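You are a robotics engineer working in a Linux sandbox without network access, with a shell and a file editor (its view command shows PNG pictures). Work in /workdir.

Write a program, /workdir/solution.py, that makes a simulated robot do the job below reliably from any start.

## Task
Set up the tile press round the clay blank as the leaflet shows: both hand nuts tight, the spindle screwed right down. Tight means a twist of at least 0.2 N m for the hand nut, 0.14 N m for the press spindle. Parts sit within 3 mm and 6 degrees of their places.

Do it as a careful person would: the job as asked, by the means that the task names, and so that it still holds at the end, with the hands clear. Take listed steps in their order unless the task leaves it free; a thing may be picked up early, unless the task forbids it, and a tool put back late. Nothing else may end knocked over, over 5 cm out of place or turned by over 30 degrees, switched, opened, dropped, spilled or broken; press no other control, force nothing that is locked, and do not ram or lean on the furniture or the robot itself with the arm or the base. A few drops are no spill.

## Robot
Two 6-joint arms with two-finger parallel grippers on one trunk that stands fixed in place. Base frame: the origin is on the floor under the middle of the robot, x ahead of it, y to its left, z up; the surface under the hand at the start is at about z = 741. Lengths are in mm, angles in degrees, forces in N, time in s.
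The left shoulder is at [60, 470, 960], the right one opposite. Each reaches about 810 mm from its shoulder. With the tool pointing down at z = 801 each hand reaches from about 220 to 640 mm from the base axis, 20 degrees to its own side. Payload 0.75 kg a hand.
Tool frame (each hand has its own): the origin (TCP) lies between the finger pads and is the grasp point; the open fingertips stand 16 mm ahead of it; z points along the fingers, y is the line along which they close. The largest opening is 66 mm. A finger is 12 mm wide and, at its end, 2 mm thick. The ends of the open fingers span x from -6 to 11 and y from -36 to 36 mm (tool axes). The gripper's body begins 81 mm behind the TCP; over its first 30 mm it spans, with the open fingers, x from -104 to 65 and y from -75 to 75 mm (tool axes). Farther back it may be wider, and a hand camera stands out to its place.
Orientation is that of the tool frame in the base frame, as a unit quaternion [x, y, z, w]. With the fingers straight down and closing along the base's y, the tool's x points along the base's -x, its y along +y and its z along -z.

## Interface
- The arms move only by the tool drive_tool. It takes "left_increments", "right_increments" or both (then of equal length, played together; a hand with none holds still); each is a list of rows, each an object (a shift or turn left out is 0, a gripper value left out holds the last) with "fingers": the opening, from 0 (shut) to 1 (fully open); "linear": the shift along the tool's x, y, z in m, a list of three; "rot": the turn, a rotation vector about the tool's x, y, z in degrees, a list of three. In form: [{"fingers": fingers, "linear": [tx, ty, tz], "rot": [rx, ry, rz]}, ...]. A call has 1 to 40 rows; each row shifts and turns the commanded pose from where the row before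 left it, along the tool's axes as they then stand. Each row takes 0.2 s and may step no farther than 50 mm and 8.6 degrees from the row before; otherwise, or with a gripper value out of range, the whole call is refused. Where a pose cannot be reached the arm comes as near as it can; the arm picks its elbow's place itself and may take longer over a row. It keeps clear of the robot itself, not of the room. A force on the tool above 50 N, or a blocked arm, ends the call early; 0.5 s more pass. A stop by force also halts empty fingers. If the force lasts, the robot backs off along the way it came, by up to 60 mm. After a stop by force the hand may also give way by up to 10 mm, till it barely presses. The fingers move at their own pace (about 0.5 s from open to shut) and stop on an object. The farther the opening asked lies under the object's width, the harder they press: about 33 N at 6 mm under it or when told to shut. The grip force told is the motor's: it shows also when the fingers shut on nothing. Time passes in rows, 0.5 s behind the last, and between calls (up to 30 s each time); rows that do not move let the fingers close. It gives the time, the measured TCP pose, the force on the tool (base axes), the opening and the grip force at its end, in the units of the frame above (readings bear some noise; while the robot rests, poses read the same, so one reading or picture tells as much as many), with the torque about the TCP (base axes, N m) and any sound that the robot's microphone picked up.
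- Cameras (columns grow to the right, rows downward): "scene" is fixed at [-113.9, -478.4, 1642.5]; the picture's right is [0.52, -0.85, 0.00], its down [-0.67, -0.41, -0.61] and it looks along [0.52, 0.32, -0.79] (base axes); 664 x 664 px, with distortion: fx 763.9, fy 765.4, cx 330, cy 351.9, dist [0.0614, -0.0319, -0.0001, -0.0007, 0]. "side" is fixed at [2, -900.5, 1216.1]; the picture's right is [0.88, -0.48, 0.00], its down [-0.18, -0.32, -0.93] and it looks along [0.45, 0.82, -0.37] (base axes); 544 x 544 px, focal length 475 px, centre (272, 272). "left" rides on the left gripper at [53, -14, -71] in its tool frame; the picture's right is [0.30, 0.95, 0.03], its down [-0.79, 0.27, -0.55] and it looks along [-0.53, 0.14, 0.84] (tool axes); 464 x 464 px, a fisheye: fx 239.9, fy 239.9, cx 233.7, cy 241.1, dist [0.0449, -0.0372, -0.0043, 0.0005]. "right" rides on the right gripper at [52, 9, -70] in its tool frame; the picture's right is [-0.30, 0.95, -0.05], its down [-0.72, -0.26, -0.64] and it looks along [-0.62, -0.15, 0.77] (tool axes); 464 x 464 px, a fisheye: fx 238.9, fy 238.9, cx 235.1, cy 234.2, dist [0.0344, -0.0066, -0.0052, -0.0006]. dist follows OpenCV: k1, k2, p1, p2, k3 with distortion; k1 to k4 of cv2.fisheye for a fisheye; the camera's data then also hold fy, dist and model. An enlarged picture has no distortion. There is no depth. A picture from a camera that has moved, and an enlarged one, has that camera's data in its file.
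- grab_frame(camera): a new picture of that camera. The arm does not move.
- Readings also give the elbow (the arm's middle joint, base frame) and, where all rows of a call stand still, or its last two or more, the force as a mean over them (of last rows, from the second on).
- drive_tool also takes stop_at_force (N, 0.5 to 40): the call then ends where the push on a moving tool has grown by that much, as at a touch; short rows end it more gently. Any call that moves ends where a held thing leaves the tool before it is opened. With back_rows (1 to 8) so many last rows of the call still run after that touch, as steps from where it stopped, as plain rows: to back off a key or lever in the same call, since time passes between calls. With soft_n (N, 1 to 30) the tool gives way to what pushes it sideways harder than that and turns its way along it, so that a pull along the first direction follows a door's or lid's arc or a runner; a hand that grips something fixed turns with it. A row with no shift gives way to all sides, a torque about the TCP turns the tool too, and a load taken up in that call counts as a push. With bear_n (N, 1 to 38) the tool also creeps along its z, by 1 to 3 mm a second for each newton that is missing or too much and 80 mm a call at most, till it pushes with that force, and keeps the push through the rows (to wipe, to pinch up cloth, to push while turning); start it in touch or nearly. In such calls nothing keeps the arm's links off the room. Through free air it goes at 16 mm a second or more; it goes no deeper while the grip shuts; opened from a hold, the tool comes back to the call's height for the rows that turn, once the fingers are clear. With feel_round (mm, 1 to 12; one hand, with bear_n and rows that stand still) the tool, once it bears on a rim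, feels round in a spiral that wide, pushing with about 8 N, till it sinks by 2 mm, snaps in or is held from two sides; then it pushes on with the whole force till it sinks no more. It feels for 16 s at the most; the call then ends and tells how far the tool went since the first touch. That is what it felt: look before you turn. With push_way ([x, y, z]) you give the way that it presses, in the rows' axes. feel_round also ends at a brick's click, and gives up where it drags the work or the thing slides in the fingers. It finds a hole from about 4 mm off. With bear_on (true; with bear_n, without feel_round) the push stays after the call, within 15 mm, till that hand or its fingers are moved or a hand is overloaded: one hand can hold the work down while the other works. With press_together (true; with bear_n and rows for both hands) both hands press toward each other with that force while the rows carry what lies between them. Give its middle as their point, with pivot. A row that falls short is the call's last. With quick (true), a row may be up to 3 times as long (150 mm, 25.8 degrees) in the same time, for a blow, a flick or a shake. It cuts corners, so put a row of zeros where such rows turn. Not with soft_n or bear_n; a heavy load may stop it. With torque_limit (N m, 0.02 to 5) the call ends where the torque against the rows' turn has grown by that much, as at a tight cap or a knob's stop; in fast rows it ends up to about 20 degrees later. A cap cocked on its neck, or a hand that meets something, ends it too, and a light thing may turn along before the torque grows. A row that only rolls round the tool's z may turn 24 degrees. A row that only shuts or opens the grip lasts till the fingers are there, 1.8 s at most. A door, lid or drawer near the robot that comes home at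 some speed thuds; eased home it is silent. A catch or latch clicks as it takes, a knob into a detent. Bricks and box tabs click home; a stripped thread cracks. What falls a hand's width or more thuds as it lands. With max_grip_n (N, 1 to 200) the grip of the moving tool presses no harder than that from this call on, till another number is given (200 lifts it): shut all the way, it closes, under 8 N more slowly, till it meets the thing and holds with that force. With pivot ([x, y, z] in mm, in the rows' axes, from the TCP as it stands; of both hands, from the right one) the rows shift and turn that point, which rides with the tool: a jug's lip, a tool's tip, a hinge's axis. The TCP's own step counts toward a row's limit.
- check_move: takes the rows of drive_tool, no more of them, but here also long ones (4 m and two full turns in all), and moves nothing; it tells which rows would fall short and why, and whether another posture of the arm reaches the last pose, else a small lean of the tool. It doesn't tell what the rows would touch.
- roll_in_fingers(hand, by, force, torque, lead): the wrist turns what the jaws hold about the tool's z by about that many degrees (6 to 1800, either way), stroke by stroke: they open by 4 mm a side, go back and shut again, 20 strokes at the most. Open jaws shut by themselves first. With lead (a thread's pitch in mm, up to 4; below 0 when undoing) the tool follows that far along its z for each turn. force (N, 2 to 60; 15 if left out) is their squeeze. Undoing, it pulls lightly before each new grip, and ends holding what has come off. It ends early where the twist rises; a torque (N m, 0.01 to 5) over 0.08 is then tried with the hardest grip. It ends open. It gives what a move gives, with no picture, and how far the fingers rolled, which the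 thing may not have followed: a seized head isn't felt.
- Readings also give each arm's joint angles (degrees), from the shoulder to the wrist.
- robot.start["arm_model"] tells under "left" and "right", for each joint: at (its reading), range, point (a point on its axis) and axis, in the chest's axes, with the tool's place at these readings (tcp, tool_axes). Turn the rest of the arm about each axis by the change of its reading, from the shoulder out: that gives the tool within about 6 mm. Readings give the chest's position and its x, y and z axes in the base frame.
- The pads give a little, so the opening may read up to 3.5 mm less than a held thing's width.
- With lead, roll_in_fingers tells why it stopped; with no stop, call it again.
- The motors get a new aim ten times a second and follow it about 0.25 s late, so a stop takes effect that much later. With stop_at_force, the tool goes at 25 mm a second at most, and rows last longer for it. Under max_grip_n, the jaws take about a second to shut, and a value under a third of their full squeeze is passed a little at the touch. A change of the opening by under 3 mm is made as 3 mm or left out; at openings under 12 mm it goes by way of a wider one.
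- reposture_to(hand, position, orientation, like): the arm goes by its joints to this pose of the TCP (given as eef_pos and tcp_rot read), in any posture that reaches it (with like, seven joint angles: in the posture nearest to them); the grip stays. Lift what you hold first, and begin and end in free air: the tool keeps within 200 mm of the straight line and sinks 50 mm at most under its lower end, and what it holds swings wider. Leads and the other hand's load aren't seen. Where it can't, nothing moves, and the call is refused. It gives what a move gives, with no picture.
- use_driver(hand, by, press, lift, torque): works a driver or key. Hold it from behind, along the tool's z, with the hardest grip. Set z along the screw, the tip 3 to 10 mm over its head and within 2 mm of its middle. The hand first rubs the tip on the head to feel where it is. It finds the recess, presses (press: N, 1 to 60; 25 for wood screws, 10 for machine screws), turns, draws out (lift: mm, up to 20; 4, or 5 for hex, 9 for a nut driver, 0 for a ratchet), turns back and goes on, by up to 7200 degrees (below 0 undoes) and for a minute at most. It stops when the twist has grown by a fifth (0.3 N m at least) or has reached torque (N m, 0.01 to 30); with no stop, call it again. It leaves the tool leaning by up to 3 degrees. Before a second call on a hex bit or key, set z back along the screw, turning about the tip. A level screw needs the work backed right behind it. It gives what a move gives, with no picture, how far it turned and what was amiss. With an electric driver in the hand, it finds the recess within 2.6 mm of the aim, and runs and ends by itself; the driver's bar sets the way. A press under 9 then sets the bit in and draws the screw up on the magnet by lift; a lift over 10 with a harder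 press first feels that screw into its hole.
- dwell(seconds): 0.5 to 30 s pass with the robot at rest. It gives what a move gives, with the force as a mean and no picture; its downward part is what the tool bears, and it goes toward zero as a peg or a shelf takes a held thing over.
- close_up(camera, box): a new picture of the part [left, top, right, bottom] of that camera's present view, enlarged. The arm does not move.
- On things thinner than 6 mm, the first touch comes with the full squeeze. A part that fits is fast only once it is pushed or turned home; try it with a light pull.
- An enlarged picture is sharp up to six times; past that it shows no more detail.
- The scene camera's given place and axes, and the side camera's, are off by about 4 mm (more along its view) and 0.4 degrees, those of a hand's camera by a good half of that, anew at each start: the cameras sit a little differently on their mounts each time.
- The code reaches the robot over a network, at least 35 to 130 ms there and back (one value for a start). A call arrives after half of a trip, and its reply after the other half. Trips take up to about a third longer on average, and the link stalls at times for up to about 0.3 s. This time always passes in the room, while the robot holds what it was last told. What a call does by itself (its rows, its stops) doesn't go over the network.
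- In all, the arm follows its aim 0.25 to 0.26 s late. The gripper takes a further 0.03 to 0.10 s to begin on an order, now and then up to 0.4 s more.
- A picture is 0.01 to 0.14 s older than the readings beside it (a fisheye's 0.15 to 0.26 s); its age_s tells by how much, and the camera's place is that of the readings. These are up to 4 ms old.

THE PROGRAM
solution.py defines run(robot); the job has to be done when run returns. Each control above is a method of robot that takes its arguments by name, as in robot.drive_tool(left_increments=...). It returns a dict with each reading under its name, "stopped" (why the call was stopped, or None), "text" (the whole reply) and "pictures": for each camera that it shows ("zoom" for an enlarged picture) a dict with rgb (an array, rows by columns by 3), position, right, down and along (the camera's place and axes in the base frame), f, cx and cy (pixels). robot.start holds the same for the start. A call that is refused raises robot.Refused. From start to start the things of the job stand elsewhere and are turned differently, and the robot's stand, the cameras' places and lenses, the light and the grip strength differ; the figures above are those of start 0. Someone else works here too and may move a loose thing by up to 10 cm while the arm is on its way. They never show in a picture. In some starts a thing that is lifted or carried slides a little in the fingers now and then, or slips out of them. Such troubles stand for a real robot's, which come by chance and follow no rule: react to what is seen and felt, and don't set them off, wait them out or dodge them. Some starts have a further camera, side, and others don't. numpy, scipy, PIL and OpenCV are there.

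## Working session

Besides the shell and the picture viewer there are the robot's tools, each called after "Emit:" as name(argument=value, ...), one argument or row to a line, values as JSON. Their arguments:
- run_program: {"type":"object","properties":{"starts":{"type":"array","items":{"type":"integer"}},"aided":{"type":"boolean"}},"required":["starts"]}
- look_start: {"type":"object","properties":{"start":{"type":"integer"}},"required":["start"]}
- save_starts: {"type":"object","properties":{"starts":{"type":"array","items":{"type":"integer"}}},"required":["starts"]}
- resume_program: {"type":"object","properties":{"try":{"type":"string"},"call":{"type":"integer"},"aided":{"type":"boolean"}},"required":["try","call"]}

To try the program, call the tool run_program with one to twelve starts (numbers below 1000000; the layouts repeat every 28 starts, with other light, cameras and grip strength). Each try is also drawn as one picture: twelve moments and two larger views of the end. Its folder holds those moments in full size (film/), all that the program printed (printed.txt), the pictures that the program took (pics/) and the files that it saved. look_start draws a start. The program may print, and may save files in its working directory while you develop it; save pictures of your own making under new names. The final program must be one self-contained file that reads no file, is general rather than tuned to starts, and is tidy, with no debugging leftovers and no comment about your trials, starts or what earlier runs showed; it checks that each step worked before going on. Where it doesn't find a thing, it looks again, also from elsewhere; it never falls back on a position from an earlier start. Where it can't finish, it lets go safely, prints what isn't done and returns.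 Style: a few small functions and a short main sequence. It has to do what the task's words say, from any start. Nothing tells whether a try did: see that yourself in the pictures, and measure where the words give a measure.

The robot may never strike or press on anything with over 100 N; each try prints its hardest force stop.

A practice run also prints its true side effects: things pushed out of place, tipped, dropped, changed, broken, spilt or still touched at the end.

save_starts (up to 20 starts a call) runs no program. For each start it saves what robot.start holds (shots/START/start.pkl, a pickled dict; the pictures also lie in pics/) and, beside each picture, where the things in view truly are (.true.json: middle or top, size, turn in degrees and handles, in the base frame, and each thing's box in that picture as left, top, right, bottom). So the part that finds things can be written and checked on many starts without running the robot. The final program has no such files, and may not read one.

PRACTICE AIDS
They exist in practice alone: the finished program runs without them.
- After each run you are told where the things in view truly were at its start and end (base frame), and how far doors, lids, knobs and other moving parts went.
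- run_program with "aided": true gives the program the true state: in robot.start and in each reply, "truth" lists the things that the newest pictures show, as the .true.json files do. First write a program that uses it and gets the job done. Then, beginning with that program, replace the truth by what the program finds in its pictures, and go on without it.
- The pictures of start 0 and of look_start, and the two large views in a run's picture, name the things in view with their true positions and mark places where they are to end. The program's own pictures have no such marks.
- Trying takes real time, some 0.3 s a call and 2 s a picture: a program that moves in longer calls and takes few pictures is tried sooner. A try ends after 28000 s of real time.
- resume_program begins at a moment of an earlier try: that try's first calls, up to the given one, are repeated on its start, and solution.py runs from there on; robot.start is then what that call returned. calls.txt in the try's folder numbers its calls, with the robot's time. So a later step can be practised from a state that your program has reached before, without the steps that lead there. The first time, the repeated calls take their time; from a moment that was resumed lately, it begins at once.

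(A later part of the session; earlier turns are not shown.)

```bash
cd /workdir && cat src/20_shapes.py && cat src/45_parts.py
```

```text
# ---------------------------------------------------------------- shapes

BEVEL = 0.3


def ring(radius, x=0.0, corners=32):
    angles = (np.arange(corners) + 0.5) * 2 * np.pi / corners
    return np.c_[x + radius * np.cos(angles), radius * np.sin(angles)]


def rect(length, width, x=0.0, y=0.0):
    return np.array([[1, 1], [-1, 1], [-1, -1], [1, -1]]) * [length / 2, width / 2] + [x, y]


def box(xs, ys, zs):
    return np.array([[x, y, z] for x in xs for y in ys for z in zs], float)


def at_height(outline, z):
    return np.c_[outline, np.full(len(outline), float(z))]


def hull(points):
    """A convex solid, as rows of outward normal and offset."""
    return np.unique(ConvexHull(points).equations.round(4), axis=0)


def prism(outline, low, high):
    outline = outline[::max(1, len(outline) // 16)]
    return np.r_[at_height(outline, low), at_height(outline, high)]


def skin(corners, spacing):
    """Points spread over the surface of the convex solid with these corners."""
    shares = np.array([[a, b, 24 - a - b] for a in range(25) for b in range(25 - a)]) / 24
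    points = (shares @ corners[ConvexHull(corners).simplices]).reshape(-1, 3)
    return np.r_[corners, points[np.unique((points / spacing).round(), axis=0, return_index=True)[1]]]


def placed(solids, frame):
    back = inv(frame)
    return [planes @ back for planes in solids]


def distance(points, solids):
    """Roughly how far each point is outside the nearest solid."""
    return np.min([(points @ s[:, :3].T + s[:, 3]).max(1) for s in solids] + [np.full(len(points), 1e3)], 0)


def hidden(points, eye, solids, inset=0.4):
    """Which points the solids hide from the eye."""
    result = np.zeros(len(points), bool)
    for planes in solids:
        near = points @ planes[:, :3].T + planes[:, 3] + inset
        far = planes[:, :3] @ eye + planes[:, 3] + inset
        cross = near / (near - far + 1e-9)
        enter = np.where(near > 0, np.where(far > 0, 2, cross), 0).max(1)
        leave = np.where((near <= 0) & (far > 0), cross, 1).min(1)
        result |= enter < leave
    return result


def edge_samples(start, end, face_a, face_b, smooth=False, weight=1.0):
    """Points on an edge: place, direction, both faces' normals, whether it's on a curved wall, weight."""
    length = norm(end - start)
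    count = max(1, int(round(min(length / 2, 2.5 * np.sqrt(length)))))
    points = start + np.outer((np.arange(count) + 0.5) / count, end - start)
    return np.c_[points, np.tile(np.r_[(end - start) / length, face_a, face_b, smooth, weight], (count, 1))]


def prism_edges(outline, low, high):
    foot, top = at_height(outline, low + BEVEL), at_height(outline, high - BEVEL)
    walls = unit(np.cross(top - np.roll(top, 1, 0), Z))
    for i, wall in enumerate(walls):
        yield edge_samples(top[i - 1], top[i], Z, wall)
        yield edge_samples(foot[i - 1], foot[i], -Z, wall, weight=0.6)
        yield edge_samples(foot[i - 1], top[i - 1], walls[i - 1], wall, smooth=len(outline) > 8)


def mark_edges(outline, z):
    points, face = at_height(outline, z), Z if z else -Z
    return [edge_samples(points[i - 1], points[i], face, face) for i in range(len(points))]


class Shape:
    """Upright prisms (outline, low, high) with marks (outline, height) such as holes on their flat faces.
    Where a prism is hollow or not convex, walls gives the convex prisms that stand in for them all."""

    def __init__(self, scale, prisms, marks=(), walls=None):
        prisms, marks, walls = ([[scale * term for term in item] for item in items] for items in (prisms, marks, walls or prisms))
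        self.edges = np.vstack([e for p in prisms for e in prism_edges(*p)] + [e for m in marks for e in mark_edges(*m)])
        self.pieces = [prism(*wall) for wall in walls]
        self.solids = [hull(piece) for piece in self.pieces]
        self.points = np.vstack([skin(piece, 10) for piece in self.pieces])
        self.middle = Z * self.points[:, 2].max() / 2
        bulk = skin(max(self.pieces, key=lambda piece: ConvexHull(piece).volume), 6)
        self.core = (0.75 * bulk + 0.25 * bulk.mean(0))[::len(bulk) // 30 + 1]

    def visible(self, frame, eye, blockers=()):
        """Places, directions and weights of the edge points that the eye sees."""
        local = apply(inv(frame), eye)
        sight = unit(local - self.edges[:, :3])
        front_a, front_b = (sight * self.edges[:, 6:9]).sum(1) > 0, (sight * self.edges[:, 9:12]).sum(1) > 0
        edges = self.edges[np.where(self.edges[:, 12] > 0, front_a != front_b, front_a | front_b)]
        edges = edges[~hidden(edges[:, :3], local, self.solids)]
        edges = edges[~hidden(apply(frame, edges[:, :3]), eye, blockers)]
        return apply(frame, edges[:, :3]), edges[:, 3:6] @ frame[:3, :3].T, edges[:, 13]


# ---------------------------------------------------------------- the parts (sizes at a scale of 1)

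HOLES, POSTS = (-38.0, 38.0), (-75.0, 75.0)
PLATE_TOP, POST_TOP, STUD_TOP, PIN_FOOT, PIN_LENGTH = 20.3, 96.0, 124.5, 7.5, 46.0
PINS_IN_HOLDER = box((-20, 20), [0], [4.5])
PETALS = [((ring(1, corners=12) * [7.3, 3.6] + [12, 0]) @ turn(Z * angle)[:2, :2], 13) for angle in range(0, 360, 45)]
SHAPES = {
    "base": ([(rect(200, 100), 0, PLATE_TOP)] + [(ring(9, x), PLATE_TOP, POST_TOP) for x in POSTS]
             + [(ring(4, x, 16), POST_TOP, STUD_TOP) for x in POSTS], [(ring(4.2, x), PLATE_TOP) for x in HOLES]),
    "crossbar": ([(rect(190, 32), 0, 15.3), (ring(12), 15.3, 19)],
                 [(ring(6.4), z) for z in (0, 19)] + [(ring(4.7, x), z) for x in POSTS for z in (0, 15.3)]),
    "punch": ([(rect(45.2, 45.2), 0, 9.6), (ring(11), 9.6, 28)],),
    "mould": ([(rect(100, 56), 0, 20)], [(rect(46.8, 46.8), 20)] + [(ring(4.65, x), 20) for x in HOLES],
              [(rect(27, 56, x), 0, 20) for x in (-36.5, 36.5)] + [(rect(46, 5, 0, y), 0, 20) for y in (-25.5, 25.5)]),
    "pin holder": ([(rect(80, 44), 0, 20)], [(ring(5.2, x), 20) for x in (-20, 20)]),
    "clay": ([(rect(43, 43), 0, 11)],),
    "spindle holder": ([(rect(70, 70), 0, 40)],),
    "die": ([(rect(100, 56), 0, 9), (rect(45, 45), 9, 13)], PETALS + [(ring(4.65, x), z) for x in HOLES for z in (0, 9)]),
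    "spindle": ([(ring(3, corners=16), 0, 4.6), (ring(5.7, corners=96), 4.6, 41.5), (ring(9.3), 41.5, 46.3),
                 (ring(6.7), 46.3, 65), (ring(24.4), 65, 79)],),
    "nut": ([(ring(9), 0, 2.5), (ring(15, corners=8), 2.5, 16)], [(ring(4.35), 16)]),
    "pin": ([(ring(4, corners=20), 0.4, 44.8), (ring(2.9, corners=20), 45.2, PIN_LENGTH)],),
}
# Against the table's colour, as logarithms: brightness, red less green, green less blue; then their spreads.
TEAL, WOOD = ((-0.75, -0.35, -0.1), (0.35, 0.15, 0.2)), ((-0.5, 0.19, 0.3), (0.35, 0.1, 0.25))
BLACK = (-1.3, 0, -0.06), (0.5, 0.12, 0.15)
COLOURS = {"base": TEAL, "crossbar": TEAL, "pin holder": WOOD, "spindle holder": WOOD, "nut": BLACK, "spindle": BLACK,
           "punch": ((-1.1, 0.92, 0.3), (0.6, 0.26, 1.3)), "clay": ((-0.56, 0.43, 0.2), (0.38, 0.15, 0.4)),
           "die": ((-0.08, 0.03, 0.11), (0.3, 0.08, 0.12)), "mould": ((-0.32, 0, -0.07), (0.32, 0.08, 0.11))}
# The ways in which a part may lie, as turns about its y axis; the usual one comes first.
RESTS = {"spindle": (73, 180), "spindle holder": (0, 90), "pin": (90, 0), "nut": (0, 90, 180), "clay": (0, 90),
         "punch": (0, 35, 123), "die": (0, 90, 180), "crossbar": (0, 90, 180)}
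# Further ways in which a part may land when it falls.
FALLEN = {"die": [spin(90, X)], "mould": [spin(90, X)], "crossbar": [spin(90, X)], "spindle": [spin(0, Y), spin(55, Y)]}
# Parts with a bright boss or a flower on one face: a radius on it, a radius beside it, and whether that face is the top.
FACES = {"nut": (6.7, 11.5, False), "crossbar": (9.2, 14.5, True), "die": (13.5, 24, True)}
# How many ways round its z axis a part looks the same.
FOLDS = {"clay": 4, "punch": 4, "spindle holder": 4, "nut": 8, "spindle": 24, "pin": 12}
# Where the fingers take a part: x and z on it, the pose of that spot from the fingertips, its width, the ways round,
# and whether that grip is firm enough to put the part into the press.
ROUND, BOTH_WAYS, CROSSWISE = range(0, 360, 15), (0, 180), (90, 270)
ASKEW = [way + angle for way in BOTH_WAYS for angle in range(-45, 46, 15)]
GRIPS = {
    "pin": [(0, 28, shift(), 8, ROUND[::2], True), (0, 39, shift(), 8, BOTH_WAYS, False)]
    + [(0, 23, shift(x, 0, -1) @ spin(90, X), PIN_LENGTH, ROUND, False) for x in (-3.5, 3.5)],
    "clay": [(0, 3.8, shift(), 43, ROUND[::6], True)],
    "punch": [(0, 18, shift(z=-3), 22, ROUND, True)],
    "crossbar": [(0, 6, shift(), 32, BOTH_WAYS, True)] + [(0, 7, spin(cant, X), 32, BOTH_WAYS, False) for cant in (-13, 13)],
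    "die": [(0, 3.5, shift(x), 56, BOTH_WAYS, True) for x in (0, 8)] + [(0, 9.3, shift(), 45, CROSSWISE, False)],
    "mould": [(0, 7, shift(x), 56, BOTH_WAYS, True) for x in (0, 8)]
    + [(x, 10, shift(), 27, CROSSWISE, False) for x in (-36.5, 36.5)],
    "nut": [(0, 7, shift(-3.5), 27.7, ROUND[::3], True)],
    "base": [(x, 60, shift(z=-22), 18, ROUND, False) for x in POSTS],
    "spindle": [(0, 71, shift(-2, 0, -3), 48, ASKEW, True), (0, 25, shift(z=-4), 11, ASKEW, False)],
}
SQUEEZE = {"clay": 4.0}


class Part:
    """A thing on the table. Once it is in the press, place is its pose in the base's frame.
    Berths are places there into which it may fall by itself, nests are poses in which it has lain, and misses are poses
    in which a hand failed to take it."""

    def __init__(self, kind, scale, frame=np.eye(4)):
        self.kind, self.scale, self.frame, self.place = kind, scale, frame, None
        self.berths, self.nests, self.misses, self.lifted, self.known_grasps = [], {}, [], False, None
        self.shape = Shape(scale, *SHAPES[kind])
        self.alone = [(self.shape, np.eye(4))]
        self.twins = [spin(angle) for angle in range(0, 360, 360 // FOLDS.get(kind, 2))]
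        self.rests = [self.lying(spin(angle, Y)) for angle in RESTS.get(kind, (0,))]

    def lying(self, axes):
        """The pose with these axes that has the middle over the origin and the lowest point at height 0."""
        return shift(*-apply(axes, self.shape.middle)[:2], -apply(axes, self.shape.points)[:, 2].min()) @ axes

    def may_rest(self):
        """The ways in which it may be laid down: the one nearest to how it is turned now, and the more usual ones."""
        return self.rests[:np.argmax([rest[2, :3] @ self.frame[2, :3] for rest in self.rests]) + 1]

    def likely_rests(self):
        """The ways in which it may be found. A long part stays the right way up till it is lifted."""
        if self.lifted and self.kind in FALLEN:
            return self.rests + [self.lying(axes) for axes in FALLEN[self.kind]]
        return self.rests[:1] if np.ptp(self.shape.points[:, 0]) > 85 else self.rests

    def credit(self, frame):
        """What a sighting in this pose is worth: less for each miss there, and for a part on its end or narrow side."""
        here, *missed = (np.r_[apply(seen, self.shape.middle), tilt(seen)] for seen in [frame] + self.misses)
        on_end = np.ptp(apply(frame, self.shape.points)[:, 2]) > 88
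        on_side = abs(frame[2, 1]) > 0.8 or (self.kind == "clay" and tilt(frame) > 45)
        return 0.85 ** (sum(norm(here - there) < 10 for there in missed) + 3 * on_end + on_side)

    @property
    def middle(self):
        return apply(self.frame, self.shape.middle)

    @property
    def points(self):
        return apply(self.frame, self.shape.points)

    @property
    def solids(self):
        return placed(self.shape.solids, self.frame)

    def grasps(self, arm):
        """The tool's poses, in the part's frame, in which the hand can take it; the width and firmness of each."""
        if self.known_grasps is None:
            found, attitudes = [], np.array([np.eye(4)] + self.rests)
            for x, z, spot, width, yaws, firm in GRIPS[self.kind]:
                hand, pinch = arm.hand_points(width * self.scale + 9), TIP @ spot
                for yaw, lean in product(yaws, range(-180, 180, 5) if spot[2, 2] > 0.5 else BOTH_WAYS):
                    corner = Z * 4.8 * abs(np.sin(np.radians(lean))) * (spot[2, 3] == 0)
                    frame = pose(self.scale * (X * x + Z * z) + corner) @ spin(yaw) @ spin(lean, Y) @ DOWN @ inv(pinch)
                    if (attitudes @ frame)[:, 2, 2].min() < -0.45:
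                        room = distance(apply(frame, hand), self.shape.solids)
                        found += [(frame, width * self.scale, firm)] * all(room > 0.04 * (TIP[2, 3] - hand[:, 2]))
            self.known_grasps = [np.array(column) for column in zip(*found)]
        return self.known_grasps
```

```bash
cd /workdir && cat src/40_arm.py && cat dev/hooks.py dev/build.sh dev/final.sh dev/lg.sh
```

```text
# ---------------------------------------------------------------- arms

UPPER_ARM, FOREARM, HAND = np.array([59.55, 0, 300]), 300.0, 199.7
LOW_STOP = np.array([-175, -104, 22, -175, 8, -175]) + 2.0
HIGH_STOP = np.array([175, 70, 155, 175, 126, 175]) - 2.0
DOWN = spin(180, Y)
TIP = shift(4.4, 0, 16.3)
WIDE_OPEN = 66.0
FINGER = np.r_[box((-0.4, 9.2), (0, 1.8), [16.4]), box((-19.6, 19.6), (5.4, 22), [-38])]
JAW = [FINGER, box((-24, 25), (6, 23), (-38, -81))]
JAWS = {side: [hull(piece * [1, side, 1]) for piece in JAW] for side in (1, -1)}
PALM = [np.r_[box((-19, 19), (-75, 75), (-81, -105)), box((-33, 33), (-75, 75), (-92, -100))],
        box((-35, 28), (-30, 30), (-100, -225)), box((-108, -35), (-26, 26), (-96, -145))]


def forward(joints):
    """The tool's pose, from the shoulder."""
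    upper = turn(Z * joints[0]) @ turn(Y * joints[1])
    lower = upper @ turn(Y * joints[2])
    axes = lower @ turn(Z * joints[3]) @ turn(Y * joints[4]) @ turn(Z * joints[5])
    return pose(upper @ UPPER_ARM + lower[:, 2] * FOREARM + axes[:, 2] * HAND, axes)


def backward(frames):
    """The joint angles for tool poses given from the shoulder, whatever their stops."""
    wrist, upper = frames[..., :3, 3] - frames[..., :3, 2] * HAND, norm(UPPER_ARM)
    span = np.clip(norm(wrist, axis=-1), 10, upper + FOREARM - 1e-3)
    crank, waist = np.arctan2(UPPER_ARM[0], UPPER_ARM[2]), np.arctan2(wrist[..., 1], wrist[..., 0])
    lift = np.arccos(unit(wrist)[..., 2]) - np.arccos((upper ** 2 + span ** 2 - FOREARM ** 2) / (2 * upper * span))
    bend = np.arccos((span ** 2 - upper ** 2 - FOREARM ** 2) / (2 * upper * FOREARM))
    axes = Rotation.from_euler("YZ", -np.stack([lift + bend, waist], -1)).as_matrix() @ frames[..., :3, :3]
    return np.degrees(np.stack([waist, lift - crank, bend + crank, np.arctan2(axes[..., 1, 2], axes[..., 0, 2]),
                                np.arccos(np.clip(axes[..., 2, 2], -1, 1)),
                                np.arctan2(axes[..., 2, 1], -axes[..., 2, 0])], -1))


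def rows_between(start, goal):
    """Rows of drive_tool that lead from one commanded pose to another."""
    step = gap(goal, start)
    count = int(max(norm(step[:3]) / 48, norm(step[3:]) / 8.4)) + 1
    frames = [between(start, goal, k / count) for k in range(count + 1)]
    moves = [inv(a) @ b for a, b in zip(frames, frames[1:])]
    return [{"linear": (move[:3, 3] / 1000).tolist(), "rot": turn_vector(move).tolist()} for move in moves]


def straight(start, goal, pace):
    """The poses on a straight way at so many mm a row."""
    count = int(max(norm(gap(goal, start)[:3]) / pace, norm(gap(goal, start)[3:]) / 6)) + 1
    return [between(start, goal, k / count) for k in range(1, count + 1)]


def drag(joints, ways):
    """By how much friction makes each joint's reading differ from its command, given the way it last went."""
    reach = norm(forward(joints)[:2, 3])
    return np.where(ways > 0, [-0.12, -0.4, -0.2, -0.1, -0.15, -0.12], [0.12, 0.0025 * reach, 0.3, 0.1, 0.15, 0.12])


class Trouble(Exception):
    """A step did not work. Astray are further things that have to be found anew."""

    def __init__(self, why, *astray):
        super().__init__(why)
        self.astray = astray


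class Stopped(Trouble):
    """The robot ended a move early."""


class Lost(Exception):
    """The job cannot go on."""


class Arm:
    """One arm. Poses are true ones: the readings, corrected by trim (joints, shoulder's place, camera's turn)."""

    def __init__(self, robot, side):
        self.robot, self.side, self.reply, self.rested = robot, side, robot.start, False
        self.sign = 1 if side == "left" else -1
        self.shoulder = np.add(robot.start["chest position"], robot.start["arm_model"][side]["point"][1])
        self.lens = robot.start["pictures"][side]
        self.aim = self.reading()
        self.bracket = inv(self.aim) @ camera_pose(self.lens)
        self.trim, self.ways = np.zeros(12), np.ones(6)
        self.calibrated, self.load, self.hold, self.barred = False, None, None, []

    @property
    def mount(self):
        """The camera's pose in the tool's frame."""
        return pose(axes=turn(self.trim[9:])) @ self.bracket

    def value(self, name):
        return np.array(self.reply[f"{self.side}_{name}"])

    def reading(self):
        return pose(self.value("eef_pos"), Rotation.from_quat(self.value("tcp_rot")).as_matrix())

    def joints(self, read=None):
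        return backward(pose(-self.shoulder) @ (self.reading() if read is None else read))

    def tool(self, joints=None):
        joints = self.joints() if joints is None else joints
        return pose(self.shoulder + self.trim[6:9]) @ forward(joints + self.trim[:6])

    def solve(self, frames):
        """The joint readings at which the tool has these poses."""
        return backward(pose(-self.shoulder - self.trim[6:9]) @ frames) - self.trim[:6]

    def leeway(self, frames):
        """How many degrees the joints stay off their stops at these poses."""
        joints = self.solve(frames)
        return np.minimum(joints + np.minimum(self.trim[:6], 0) - LOW_STOP, HIGH_STOP - joints).min(-1)

    def hand(self, opening):
        """The corners of the hand's convex pieces, in the tool's frame."""
        jaws = [(piece + Y * opening / 2) * [1, side, 1] for piece in JAW for side in (1, -1)]
        return jaws + PALM + [apply(self.mount, box((-9, 9), (-9, 9), (-17, -1)))]

    def hand_points(self, opening):
        return np.vstack([skin(piece, 6 if k < 2 else 11) for k, piece in enumerate(self.hand(opening))])

    def send(self, rows, aim, **options):
        """Plays rows that end at the commanded pose aim."""
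        self.rested = False
        for first in range(0, len(rows), 40):
            self.reply = self.robot.drive_tool(**{f"{self.side}_increments": rows[first:first + 40]}, **options)
            if self.reply["stopped"]:
                self.aim = self.reading()
                raise Stopped(f"the {self.side} arm was stopped: {self.reply['stopped']}")
        self.aim = aim
        DEBUG.get("trace", lambda *a: None)(self, rows)  #DEV

    def follow(self, frames, **options):
        """Goes through these poses, commanding each joint ahead by its lag."""
        rows, aim, joints = [], self.aim, self.joints()
        for frame in frames:
            before, joints = joints, self.solve(self.within_reach(frame))
            self.ways = np.where(abs(joints - before) > 0.05, np.sign(joints - before), self.ways)
            ahead = self.command(joints)
            rows, aim = rows + rows_between(aim, ahead), ahead
        self.send(rows, aim, **options)

    def command(self, joints):
        return pose(self.shoulder) @ forward(joints - drag(joints, self.ways))

    def within_reach(self, frame):
        """The pose, drawn towards the shoulder as far as the arm's length needs."""
        inward = unit((self.shoulder - apply(frame, -Z * HAND)) * [1, 1, 0])
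        for step in range(0, 100, 2):
            if self.leeway(pose(inward * step) @ frame) > min(self.leeway(self.tool()), 0) - 1.5:
                return pose(inward * step) @ frame
        self.barred.append(frame)
        raise Trouble(f"the {self.side} arm cannot reach {frame[:3, 3].round()}")

    def route(self, start, goal):
        """The poses on a way by the joints, one for each row."""
        ends = self.solve(start), self.solve(goal)
        frames = [self.tool(joints) for joints in np.linspace(*ends, 13)]
        rows = 12 * max(max(norm(gap(b, a)[:3]) / 36, norm(gap(b, a)[3:]) / 7.5) for a, b in zip(frames, frames[1:]))
        return [self.tool(joints) for joints in np.linspace(*ends, int(rows) + 2)]

    def go(self, frames, trust=1.0):
        """A move through free air, from which the arm learns how far it comes to rest off its command."""
        self.follow(frames)
        self.aim = between(self.aim, self.command(self.joints()), trust)

    def line(self, goal, pace=15.0, **options):
        self.follow(straight(self.tool(), goal, pace), **options)

    def rise(self, height, pace=8.0):
        self.go(straight(self.tool(), shift(z=height) @ self.tool(), pace))

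    def descent(self, goal, height):
        """A way straight down to a pose from at least this height: shorter moves stick and jump."""
        top = shift(z=max(height, self.tool()[2, 3] - goal[2, 3] - 6)) @ goal
        return straight(self.tool(), top, 10) + straight(top, goal, 4.5)

    def lower(self, goal, tolerance):
        """Comes down to a pose through free air, and does so again while the fingertips land too far off."""
        for count in range(10):
            self.go(self.descent(goal, 12), max(0.7 * 0.7 ** count, 0.35))
            miss = norm(gap(goal @ TIP, self.tool() @ TIP)[:3] * [1, 1, 0.5])
            log("   lower", gap(goal @ TIP, self.tool() @ TIP))  #DEV
            if miss < tolerance + 0.12 * count or miss > 7 and (count > 0 or self.value("ft_force")[2] > 12):
                break
        if miss > 7:
            self.barred.append(goal)
            raise Trouble(f"the {self.side} arm does not get to {goal[:3, 3].round()}")

    def bear(self, force, seconds=0.2, sway=0.0, **options):
        """Presses straight down with this force, while it sways about the upright by so many degrees either way."""
        down, angles = -self.tool()[2, :3], sway * np.sin(np.linspace(0, 2 * np.pi, round(seconds * 5) + 1))
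        rows = [{"rot": (step * down).tolist()} for step in np.diff(angles)]
        with suppress(Stopped):
            self.send(rows, self.aim, bear_n=force, push_way=down.tolist(), **options)
        self.aim = self.reading()

    def roll(self, angle, pace=22.5, **options):
        """Turns the hand about its own axis, clockwise as seen from the wrist. Tells whether it went all the way."""
        count = int(np.ceil(abs(angle) / pace))
        with suppress(Stopped):
            self.send([{"rot": [0, 0, float(angle) / count]} for _ in range(count)], self.aim @ spin(angle), **options)
            return True
        return False

    def grip(self, opening, force=200):
        self.send([{"fingers": min(1.0, float(opening) / WIDE_OPEN)}], self.aim, max_grip_n=force)
        return float(self.value("opening"))

    def look(self, points=None):
        """A picture from the hand's camera: the whole of it, or the part round these points."""
        if not self.rested:
            self.reply, self.rested = self.robot.dwell(seconds=0.5), True
        if points is None:
            return View(self, self.robot.grab_frame(camera=self.side)["pictures"][self.side])
        wide = View(self, self.lens)
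        pixels = np.clip(wide.project(points), 0, wide.size)
        half = int(np.clip(np.ptp(pixels, axis=0).max() / 2 + 1, wide.size / 11, wide.size / 2))
        x, y = (int(c) for c in np.clip((pixels.min(0) + pixels.max(0)) / 2, half, wide.size - half))
        reply = self.robot.close_up(camera=self.side, box=[x - half, y - half, x + half, y + half])
        return View(self, reply["pictures"]["zoom"])

    def rest_pose(self):
        return self.tool(np.array([10.0 * self.sign, -30, 120, 0, 90, 0]))

import pickle, traceback, time, os
def dev_begin(bench):
    robot=bench.robot
    LOGFILE.append(open('log.txt','w')); DEBUG['t']=lambda:max(a.reply['t'] for a in bench.arms); n=[0]; saved=[]
    def rec(v): return dict(side=v.arm.side,joints=v.joints,opening=v.opening,frame=v.frame,pic=dict(rgb=v.rgb,f=v.focal[0],fy=v.focal[1],cx=v.centre[0],cy=v.centre[1],model=None if v.fisheye is None else 'fisheye',dist=v.fisheye))
    def tour(views):
        saved.extend(rec(v) for v in views); pickle.dump(dict(start=robot.start,views=saved,brackets=[a.bracket for a in bench.arms]),open('survey.pkl','wb'))
    def snap_(tag,view,*groups):
        img=view.rgb[...,::-1].copy()
        for (members,frame,blockers),col in zip(groups,((0,255,0),(255,0,255))):
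            for k,(sh,loc) in enumerate(members):
                b=list(blockers)+[s for j,(s2,l2) in enumerate(members) if j!=k for s in placed(s2.solids,frame@l2)]
                for p in view.outline(sh,frame@loc,b)[1]: cv2.circle(img,tuple(int(v) for v in p*16),10,col,-1,cv2.LINE_AA,4)
        n[0]+=1; cv2.putText(img,f"{n[0]} {tag} t{int(DEBUG['t']())}",(4,16),0,.55,(0,255,255),1)
        cv2.imwrite(f's{n[0]:03d}.jpg',img,[cv2.IMWRITE_JPEG_QUALITY,88]); log('   snap',n[0])
        r=rec(view); r['pic']['rgb']=cv2.imencode('.jpg',view.rgb,[cv2.IMWRITE_JPEG_QUALITY,97])[1]
        with open('snaps.pkl','ab') as f: pickle.dump(dict(n=n[0],tag=tag,view=r,state=dev_state(bench)),f)
    def trace(a,rows):
        with open('trace.pkl','ab') as f: pickle.dump(dict(t=a.reply['t'],side=a.side,cmd=a.joints(a.aim),read=a.joints(),angles=a.value('joint angles'),force=a.value('ft_force'),rows=len(rows),who=[fr.name for fr in traceback.extract_stack()[-6:-2]],tip=apply(a.tool(),TIP[:3,3])),f)
    def searched(b,part,views):
        with open('searches.pkl','ab') as f: pickle.dump(dict(part=b.parts.index(part),state=dev_state(b)|dict(area=np.packbits(b.area),clutter=np.packbits(b.clutter>0)),views=[rec(v) for v in views],truth=robot.grab_frame(camera=views[0].arm.side).get('truth') if DEBUG.get('search_truth') else None),f)
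    DEBUG.update(searched=searched,tour=tour,snap=snap_,trace=trace)
def dev_state(bench):
    return dict(t=DEBUG['t'](),table=bench.table,scale=bench.scale,parts=[(p.kind,p.frame,p.place) for p in bench.parts],arms=[{k:getattr(a,k) for k in('trim','bracket','ways','aim','hold')}|{'load':bench.parts.index(a.load) if a.load else None} for a in bench.arms])
def dev_mark(bench,tag):
    log('MARK',tag)
    with open('marks.pkl','ab') as f: pickle.dump((tag,dev_state(bench)|dict(area=np.packbits(bench.area),clutter=np.packbits(bench.clutter>0))),f)
def dev_restore(bench,st):
    bench.table,bench.scale=st['table'],st['scale']; bench.parts=[]
    for k,f,pl in st['parts']: bench.parts.append(Part(k,bench.scale,f)); bench.parts[-1].place=pl
    if 'area' in st:
        un=lambda b:np.unpackbits(b)[:GROUND[...,0].size].reshape(GROUND.shape[:2])>0
        bench.area,bench.clutter=un(st['area']),np.float32(50*un(st['clutter']))
    for a,d in zip(bench.arms,st['arms']):
        a.__dict__.update(d); a.calibrated=True; a.load=None if d['load'] is None else bench.parts[d['load']]
def dev_truth(bench,arm,*names):
    if 'truth' not in bench.robot.start or not DEBUG.get('aided',1): return
    r=bench.robot.grab_frame(camera=arm.side)
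    for t in r.get('truth',[]):
        if any(n in t['name'] and 'holder' not in t['name'] for n in names): log('   TRUTH',t['name'],t['centre'],t.get('yaw'),t.get('tilt'),t.get('foot_top_z'),{k:v for k,v in t.items() if k not in('name','centre','yaw','tilt','foot_top_z','size','box')})
def load_all(path):
    out=[]
    with open(path,'rb') as f:
        try:
            while True: out.append(pickle.load(f))
        except EOFError: return out
def dev_resume(robot,survey,*states):
    now=robot.start; robot.start=pickle.load(open(f'/workdir/runs/{survey}/survey.pkl','rb'))['start']
    bench=Bench(robot); dev_begin(bench); pickle.dump(dict(start=robot.start,views=[]),open('survey.pkl','wb'))
    for a in bench.arms: a.reply=now
    for st in states: dev_restore(bench,st)
    return bench
def said(arm): return ' / '.join(l for l in arm.reply['text'].split('\n') if not l.startswith(('left_','right_','chest','t:')) and 'joints allow' not in l).replace('; the commanded pose is now the measured one','').replace('since the first touch','').replace('it sank and bears again, or is held from two sides','SANK').replace('stopped in row','row')
DEBUG['said']=said; DEBUG['truth']=dev_truth
def mark(run,tag): return [m[1] for m in load_all(f'/workdir/runs/{run}/marks.pkl') if m[0]==tag][-1]
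DEBUG['mark']=dev_mark; DEBUG['begin']=dev_begin
#!/bin/bash
cd /workdir; cat src/*.py "$@" > solution.py; python3 -c "import ast;ast.parse(open('solution.py').read())"
#!/bin/bash
cd /workdir; cat src/*.py | grep -v '#DEV' > solution.py
python3 - <<'P'
import ast,re,builtins
s=open('/workdir/solution.py').read(); t=ast.parse(s)
print(len(s.splitlines()),'lines; longest',max(map(len,s.splitlines())))
print('leftovers',re.findall(r'\b(?:DEBUG|LOGFILE|snap|pickle|truth|open\()\b|(?<![\w.])log\(',s))
names=[n.id for n in ast.walk(t) if isinstance(n,ast.Name) and isinstance(n.ctx,ast.Load)]+[n.attr for n in ast.walk(t) if isinstance(n,ast.Attribute) and isinstance(n.ctx,ast.Load)]
defs=[n.name for n in ast.walk(t) if isinstance(n,(ast.FunctionDef,ast.ClassDef))]+[a.asname or a.name for n in ast.walk(t) if isinstance(n,(ast.Import,ast.ImportFrom)) for a in n.names]
stored=[n.id for n in ast.walk(t) if isinstance(n,ast.Name) and isinstance(n.ctx,ast.Store)]+[n.attr for n in ast.walk(t) if isinstance(n,ast.Attribute) and isinstance(n.ctx,ast.Store)]
print('unused',set(defs+stored)-set(names)-{'_','run','__init__'})
args=[a.arg for a in ast.walk(t) if isinstance(a,ast.arg)]+[h.name for h in ast.walk(t) if isinstance(h,ast.ExceptHandler)]
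print('undefined',{n.id for n in ast.walk(t) if isinstance(n,ast.Name)}-set(defs+stored+args+dir(builtins)))
for f in ast.walk(t):
    if isinstance(f,ast.FunctionDef):
        ld={n.id for n in ast.walk(f) if isinstance(n,ast.Name) and isinstance(n.ctx,ast.Load)}
        st={n.id for n in ast.walk(f) if isinstance(n,ast.Name) and isinstance(n.ctx,ast.Store)}|{a.arg for a in f.args.args}
        if st-ld-{'_','self'}: print('unused in',f.name,st-ld-{'_','self'})
        if f.end_lineno-f.lineno>23: print('long',f.name,f.end_lineno-f.lineno+1)
P
#!/bin/bash
# lg.sh run [t0 t1]
awk -v a=${2:-0} -v b=${3:-99999} '($1+0>=a && $1+0<=b) || $1 !~ /^[0-9]+$/' /workdir/runs/$1/log.txt | grep -v "   lower" | cut -c1-170 | awk '/ snap /{printf "  [s%s]\n",$3;next}{print}' | sed ':a;N;$!ba;s/\n  \[s/  [s/g' | tr -s ' '
```

```bash
cd /workdir && ls runs | tail -30 && ls runs/059_start227 && ls runs/062* && cat runs/059_start227/printed.txt && dev/lg.sh $(ls runs | grep ^062) | head -60
```

```text
053_start202
053_start205
053_start206
053_start207
053_start208
053_start209
053_start210
053_start211
054_start212
054_start213
054_start214
054_start215
054_start216
054_start217
054_start218
054_start219
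054_start220
056_start219
057_start219
058_start219
059_start221
059_start222
059_start223
059_start224
059_start225
059_start226
059_start227
059_start228
059_start229
062_start227
calls.txt
film
film.png
marks.pkl
pics
printed.txt
solution.py
survey.pkl
calls.txt
film
film.png
log.txt
pics
printed.txt
s001.jpg
s002.jpg
s003.jpg
s004.jpg
s005.jpg
s006.jpg
s007.jpg
s008.jpg
s009.jpg
s010.jpg
s011.jpg
s012.jpg
s013.jpg
s014.jpg
s015.jpg
s016.jpg
s017.jpg
s018.jpg
s019.jpg
s020.jpg
s021.jpg
s022.jpg
snaps.pkl
solution.py
survey.pkl
trace.pkl
Trying again, as something has been moved where the base is to go.
Trying again, as something has been moved where the die is to go.
Trying again, as the nut does not sit in its place.
The press is set up.
753 locate base 0.47 [ 0.1 -1.08 -0.67 -0.09 -0.01 1.26] [s1]
753 mounted clay 0.81 [-1.63 -0.53 3.91 0.13 -0.73 2.19] [s2]
753 locate base 0.49 [-0.06 0.11 -0.01 -0. -0.03 0.13] [s3] [s4]
753 OFF clay right [0.38 1.41]
753 locate base 0.52 [-0.22 0.16 0.2 -0.07 -0.02 0.29] [s5] [s6]
753 OFF clay right [0.2 1.23]
753 shut round mould -1.71 1 0.0
757 locate base 0.67 [-2.21 2.42 0.67 0.18 -0.01 2.83] [s7]
768 pushed [-0.53 -1.35 0.58 0.37 -0.36 0.13] [ 5.2 5.7 -4.5] 53.0
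769 back [-0.29 -0.91 0.11 -0.19 0.18 -0.21] [-1.5 -1.5 0.5]
773 locate base 0.55 [-0.11 -0.32 0.1 -0.13 0.07 -0.07] [s8] [s9]
773 OFF clay right [ 0.93 -1.92]
773 shut round mould -2.71 1 0.0
777 locate base 0.59 [ 0.11 -0.11 0.01 0.05 -0.03 0.02] [s10]
787 pushed [ 0.83 2.09 -0.1 -0.15 0.08 -0.35] [-3.2 -4.3 3. ] 53.0
788 back [ 1. 0.3 0. 0. 0. -0.1] [ 4.3 3. -1.9]
792 locate base 0.51 [-0.25 0.27 0. 0.11 0.05 0.05] [s11] [s12]
792 OFF clay right [ 1.1 -1.39]
792 locate base 0.5 [ 0.01 0.12 -0.05 -0.09 0.03 0.01] [s13] [s14]
792 OFF clay right [ 1.1 -1.39]
792 shut round mould -2.87 1 0.0
795 locate base 0.54 [ 0.33 -0.11 0.06 0.03 -0.1 -0.01] [s15]
806 pushed [-0.09 0.41 -0.01 0.03 -0.1 -0.36] [ 1.1 -1.5 9.2] 53.0
806 back [-0.09 0.41 -0.01 0.03 -0.1 -0.36] [-1.1 0.3 6.5]
811 locate base 0.63 [ 0.02 0.19 -0.01 -0.11 0.06 -0.09] [s16] [s17]
811 OFF clay right [ 0.91 -0.86]
811 locate base 0.64 [ 0.01 0.03 0.02 -0. -0. 0. ] [s18] [s19]
811 OFF clay right [ 0.91 -0.86]
811 shut round mould -2.9 1 0.0
815 locate base 0.63 [-0.03 -0.01 -0.02 0.05 0.01 -0. ] [s20]
827 pushed [-0.09 0.27 -0.02 -0.07 -0.14 -0.26] [2.7 0.6 7.9] 53.0
828 back [-0.1 0.38 -0.22 -0.07 -0.14 -0.36] [ 1.5 0.2 10.6]
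832 locate base 0.51 [-0.19 -0.14 -0.05 -0.01 -0.04 0.21] [s21] [s22]
832 OFF clay right [-1.61 0.84]
```

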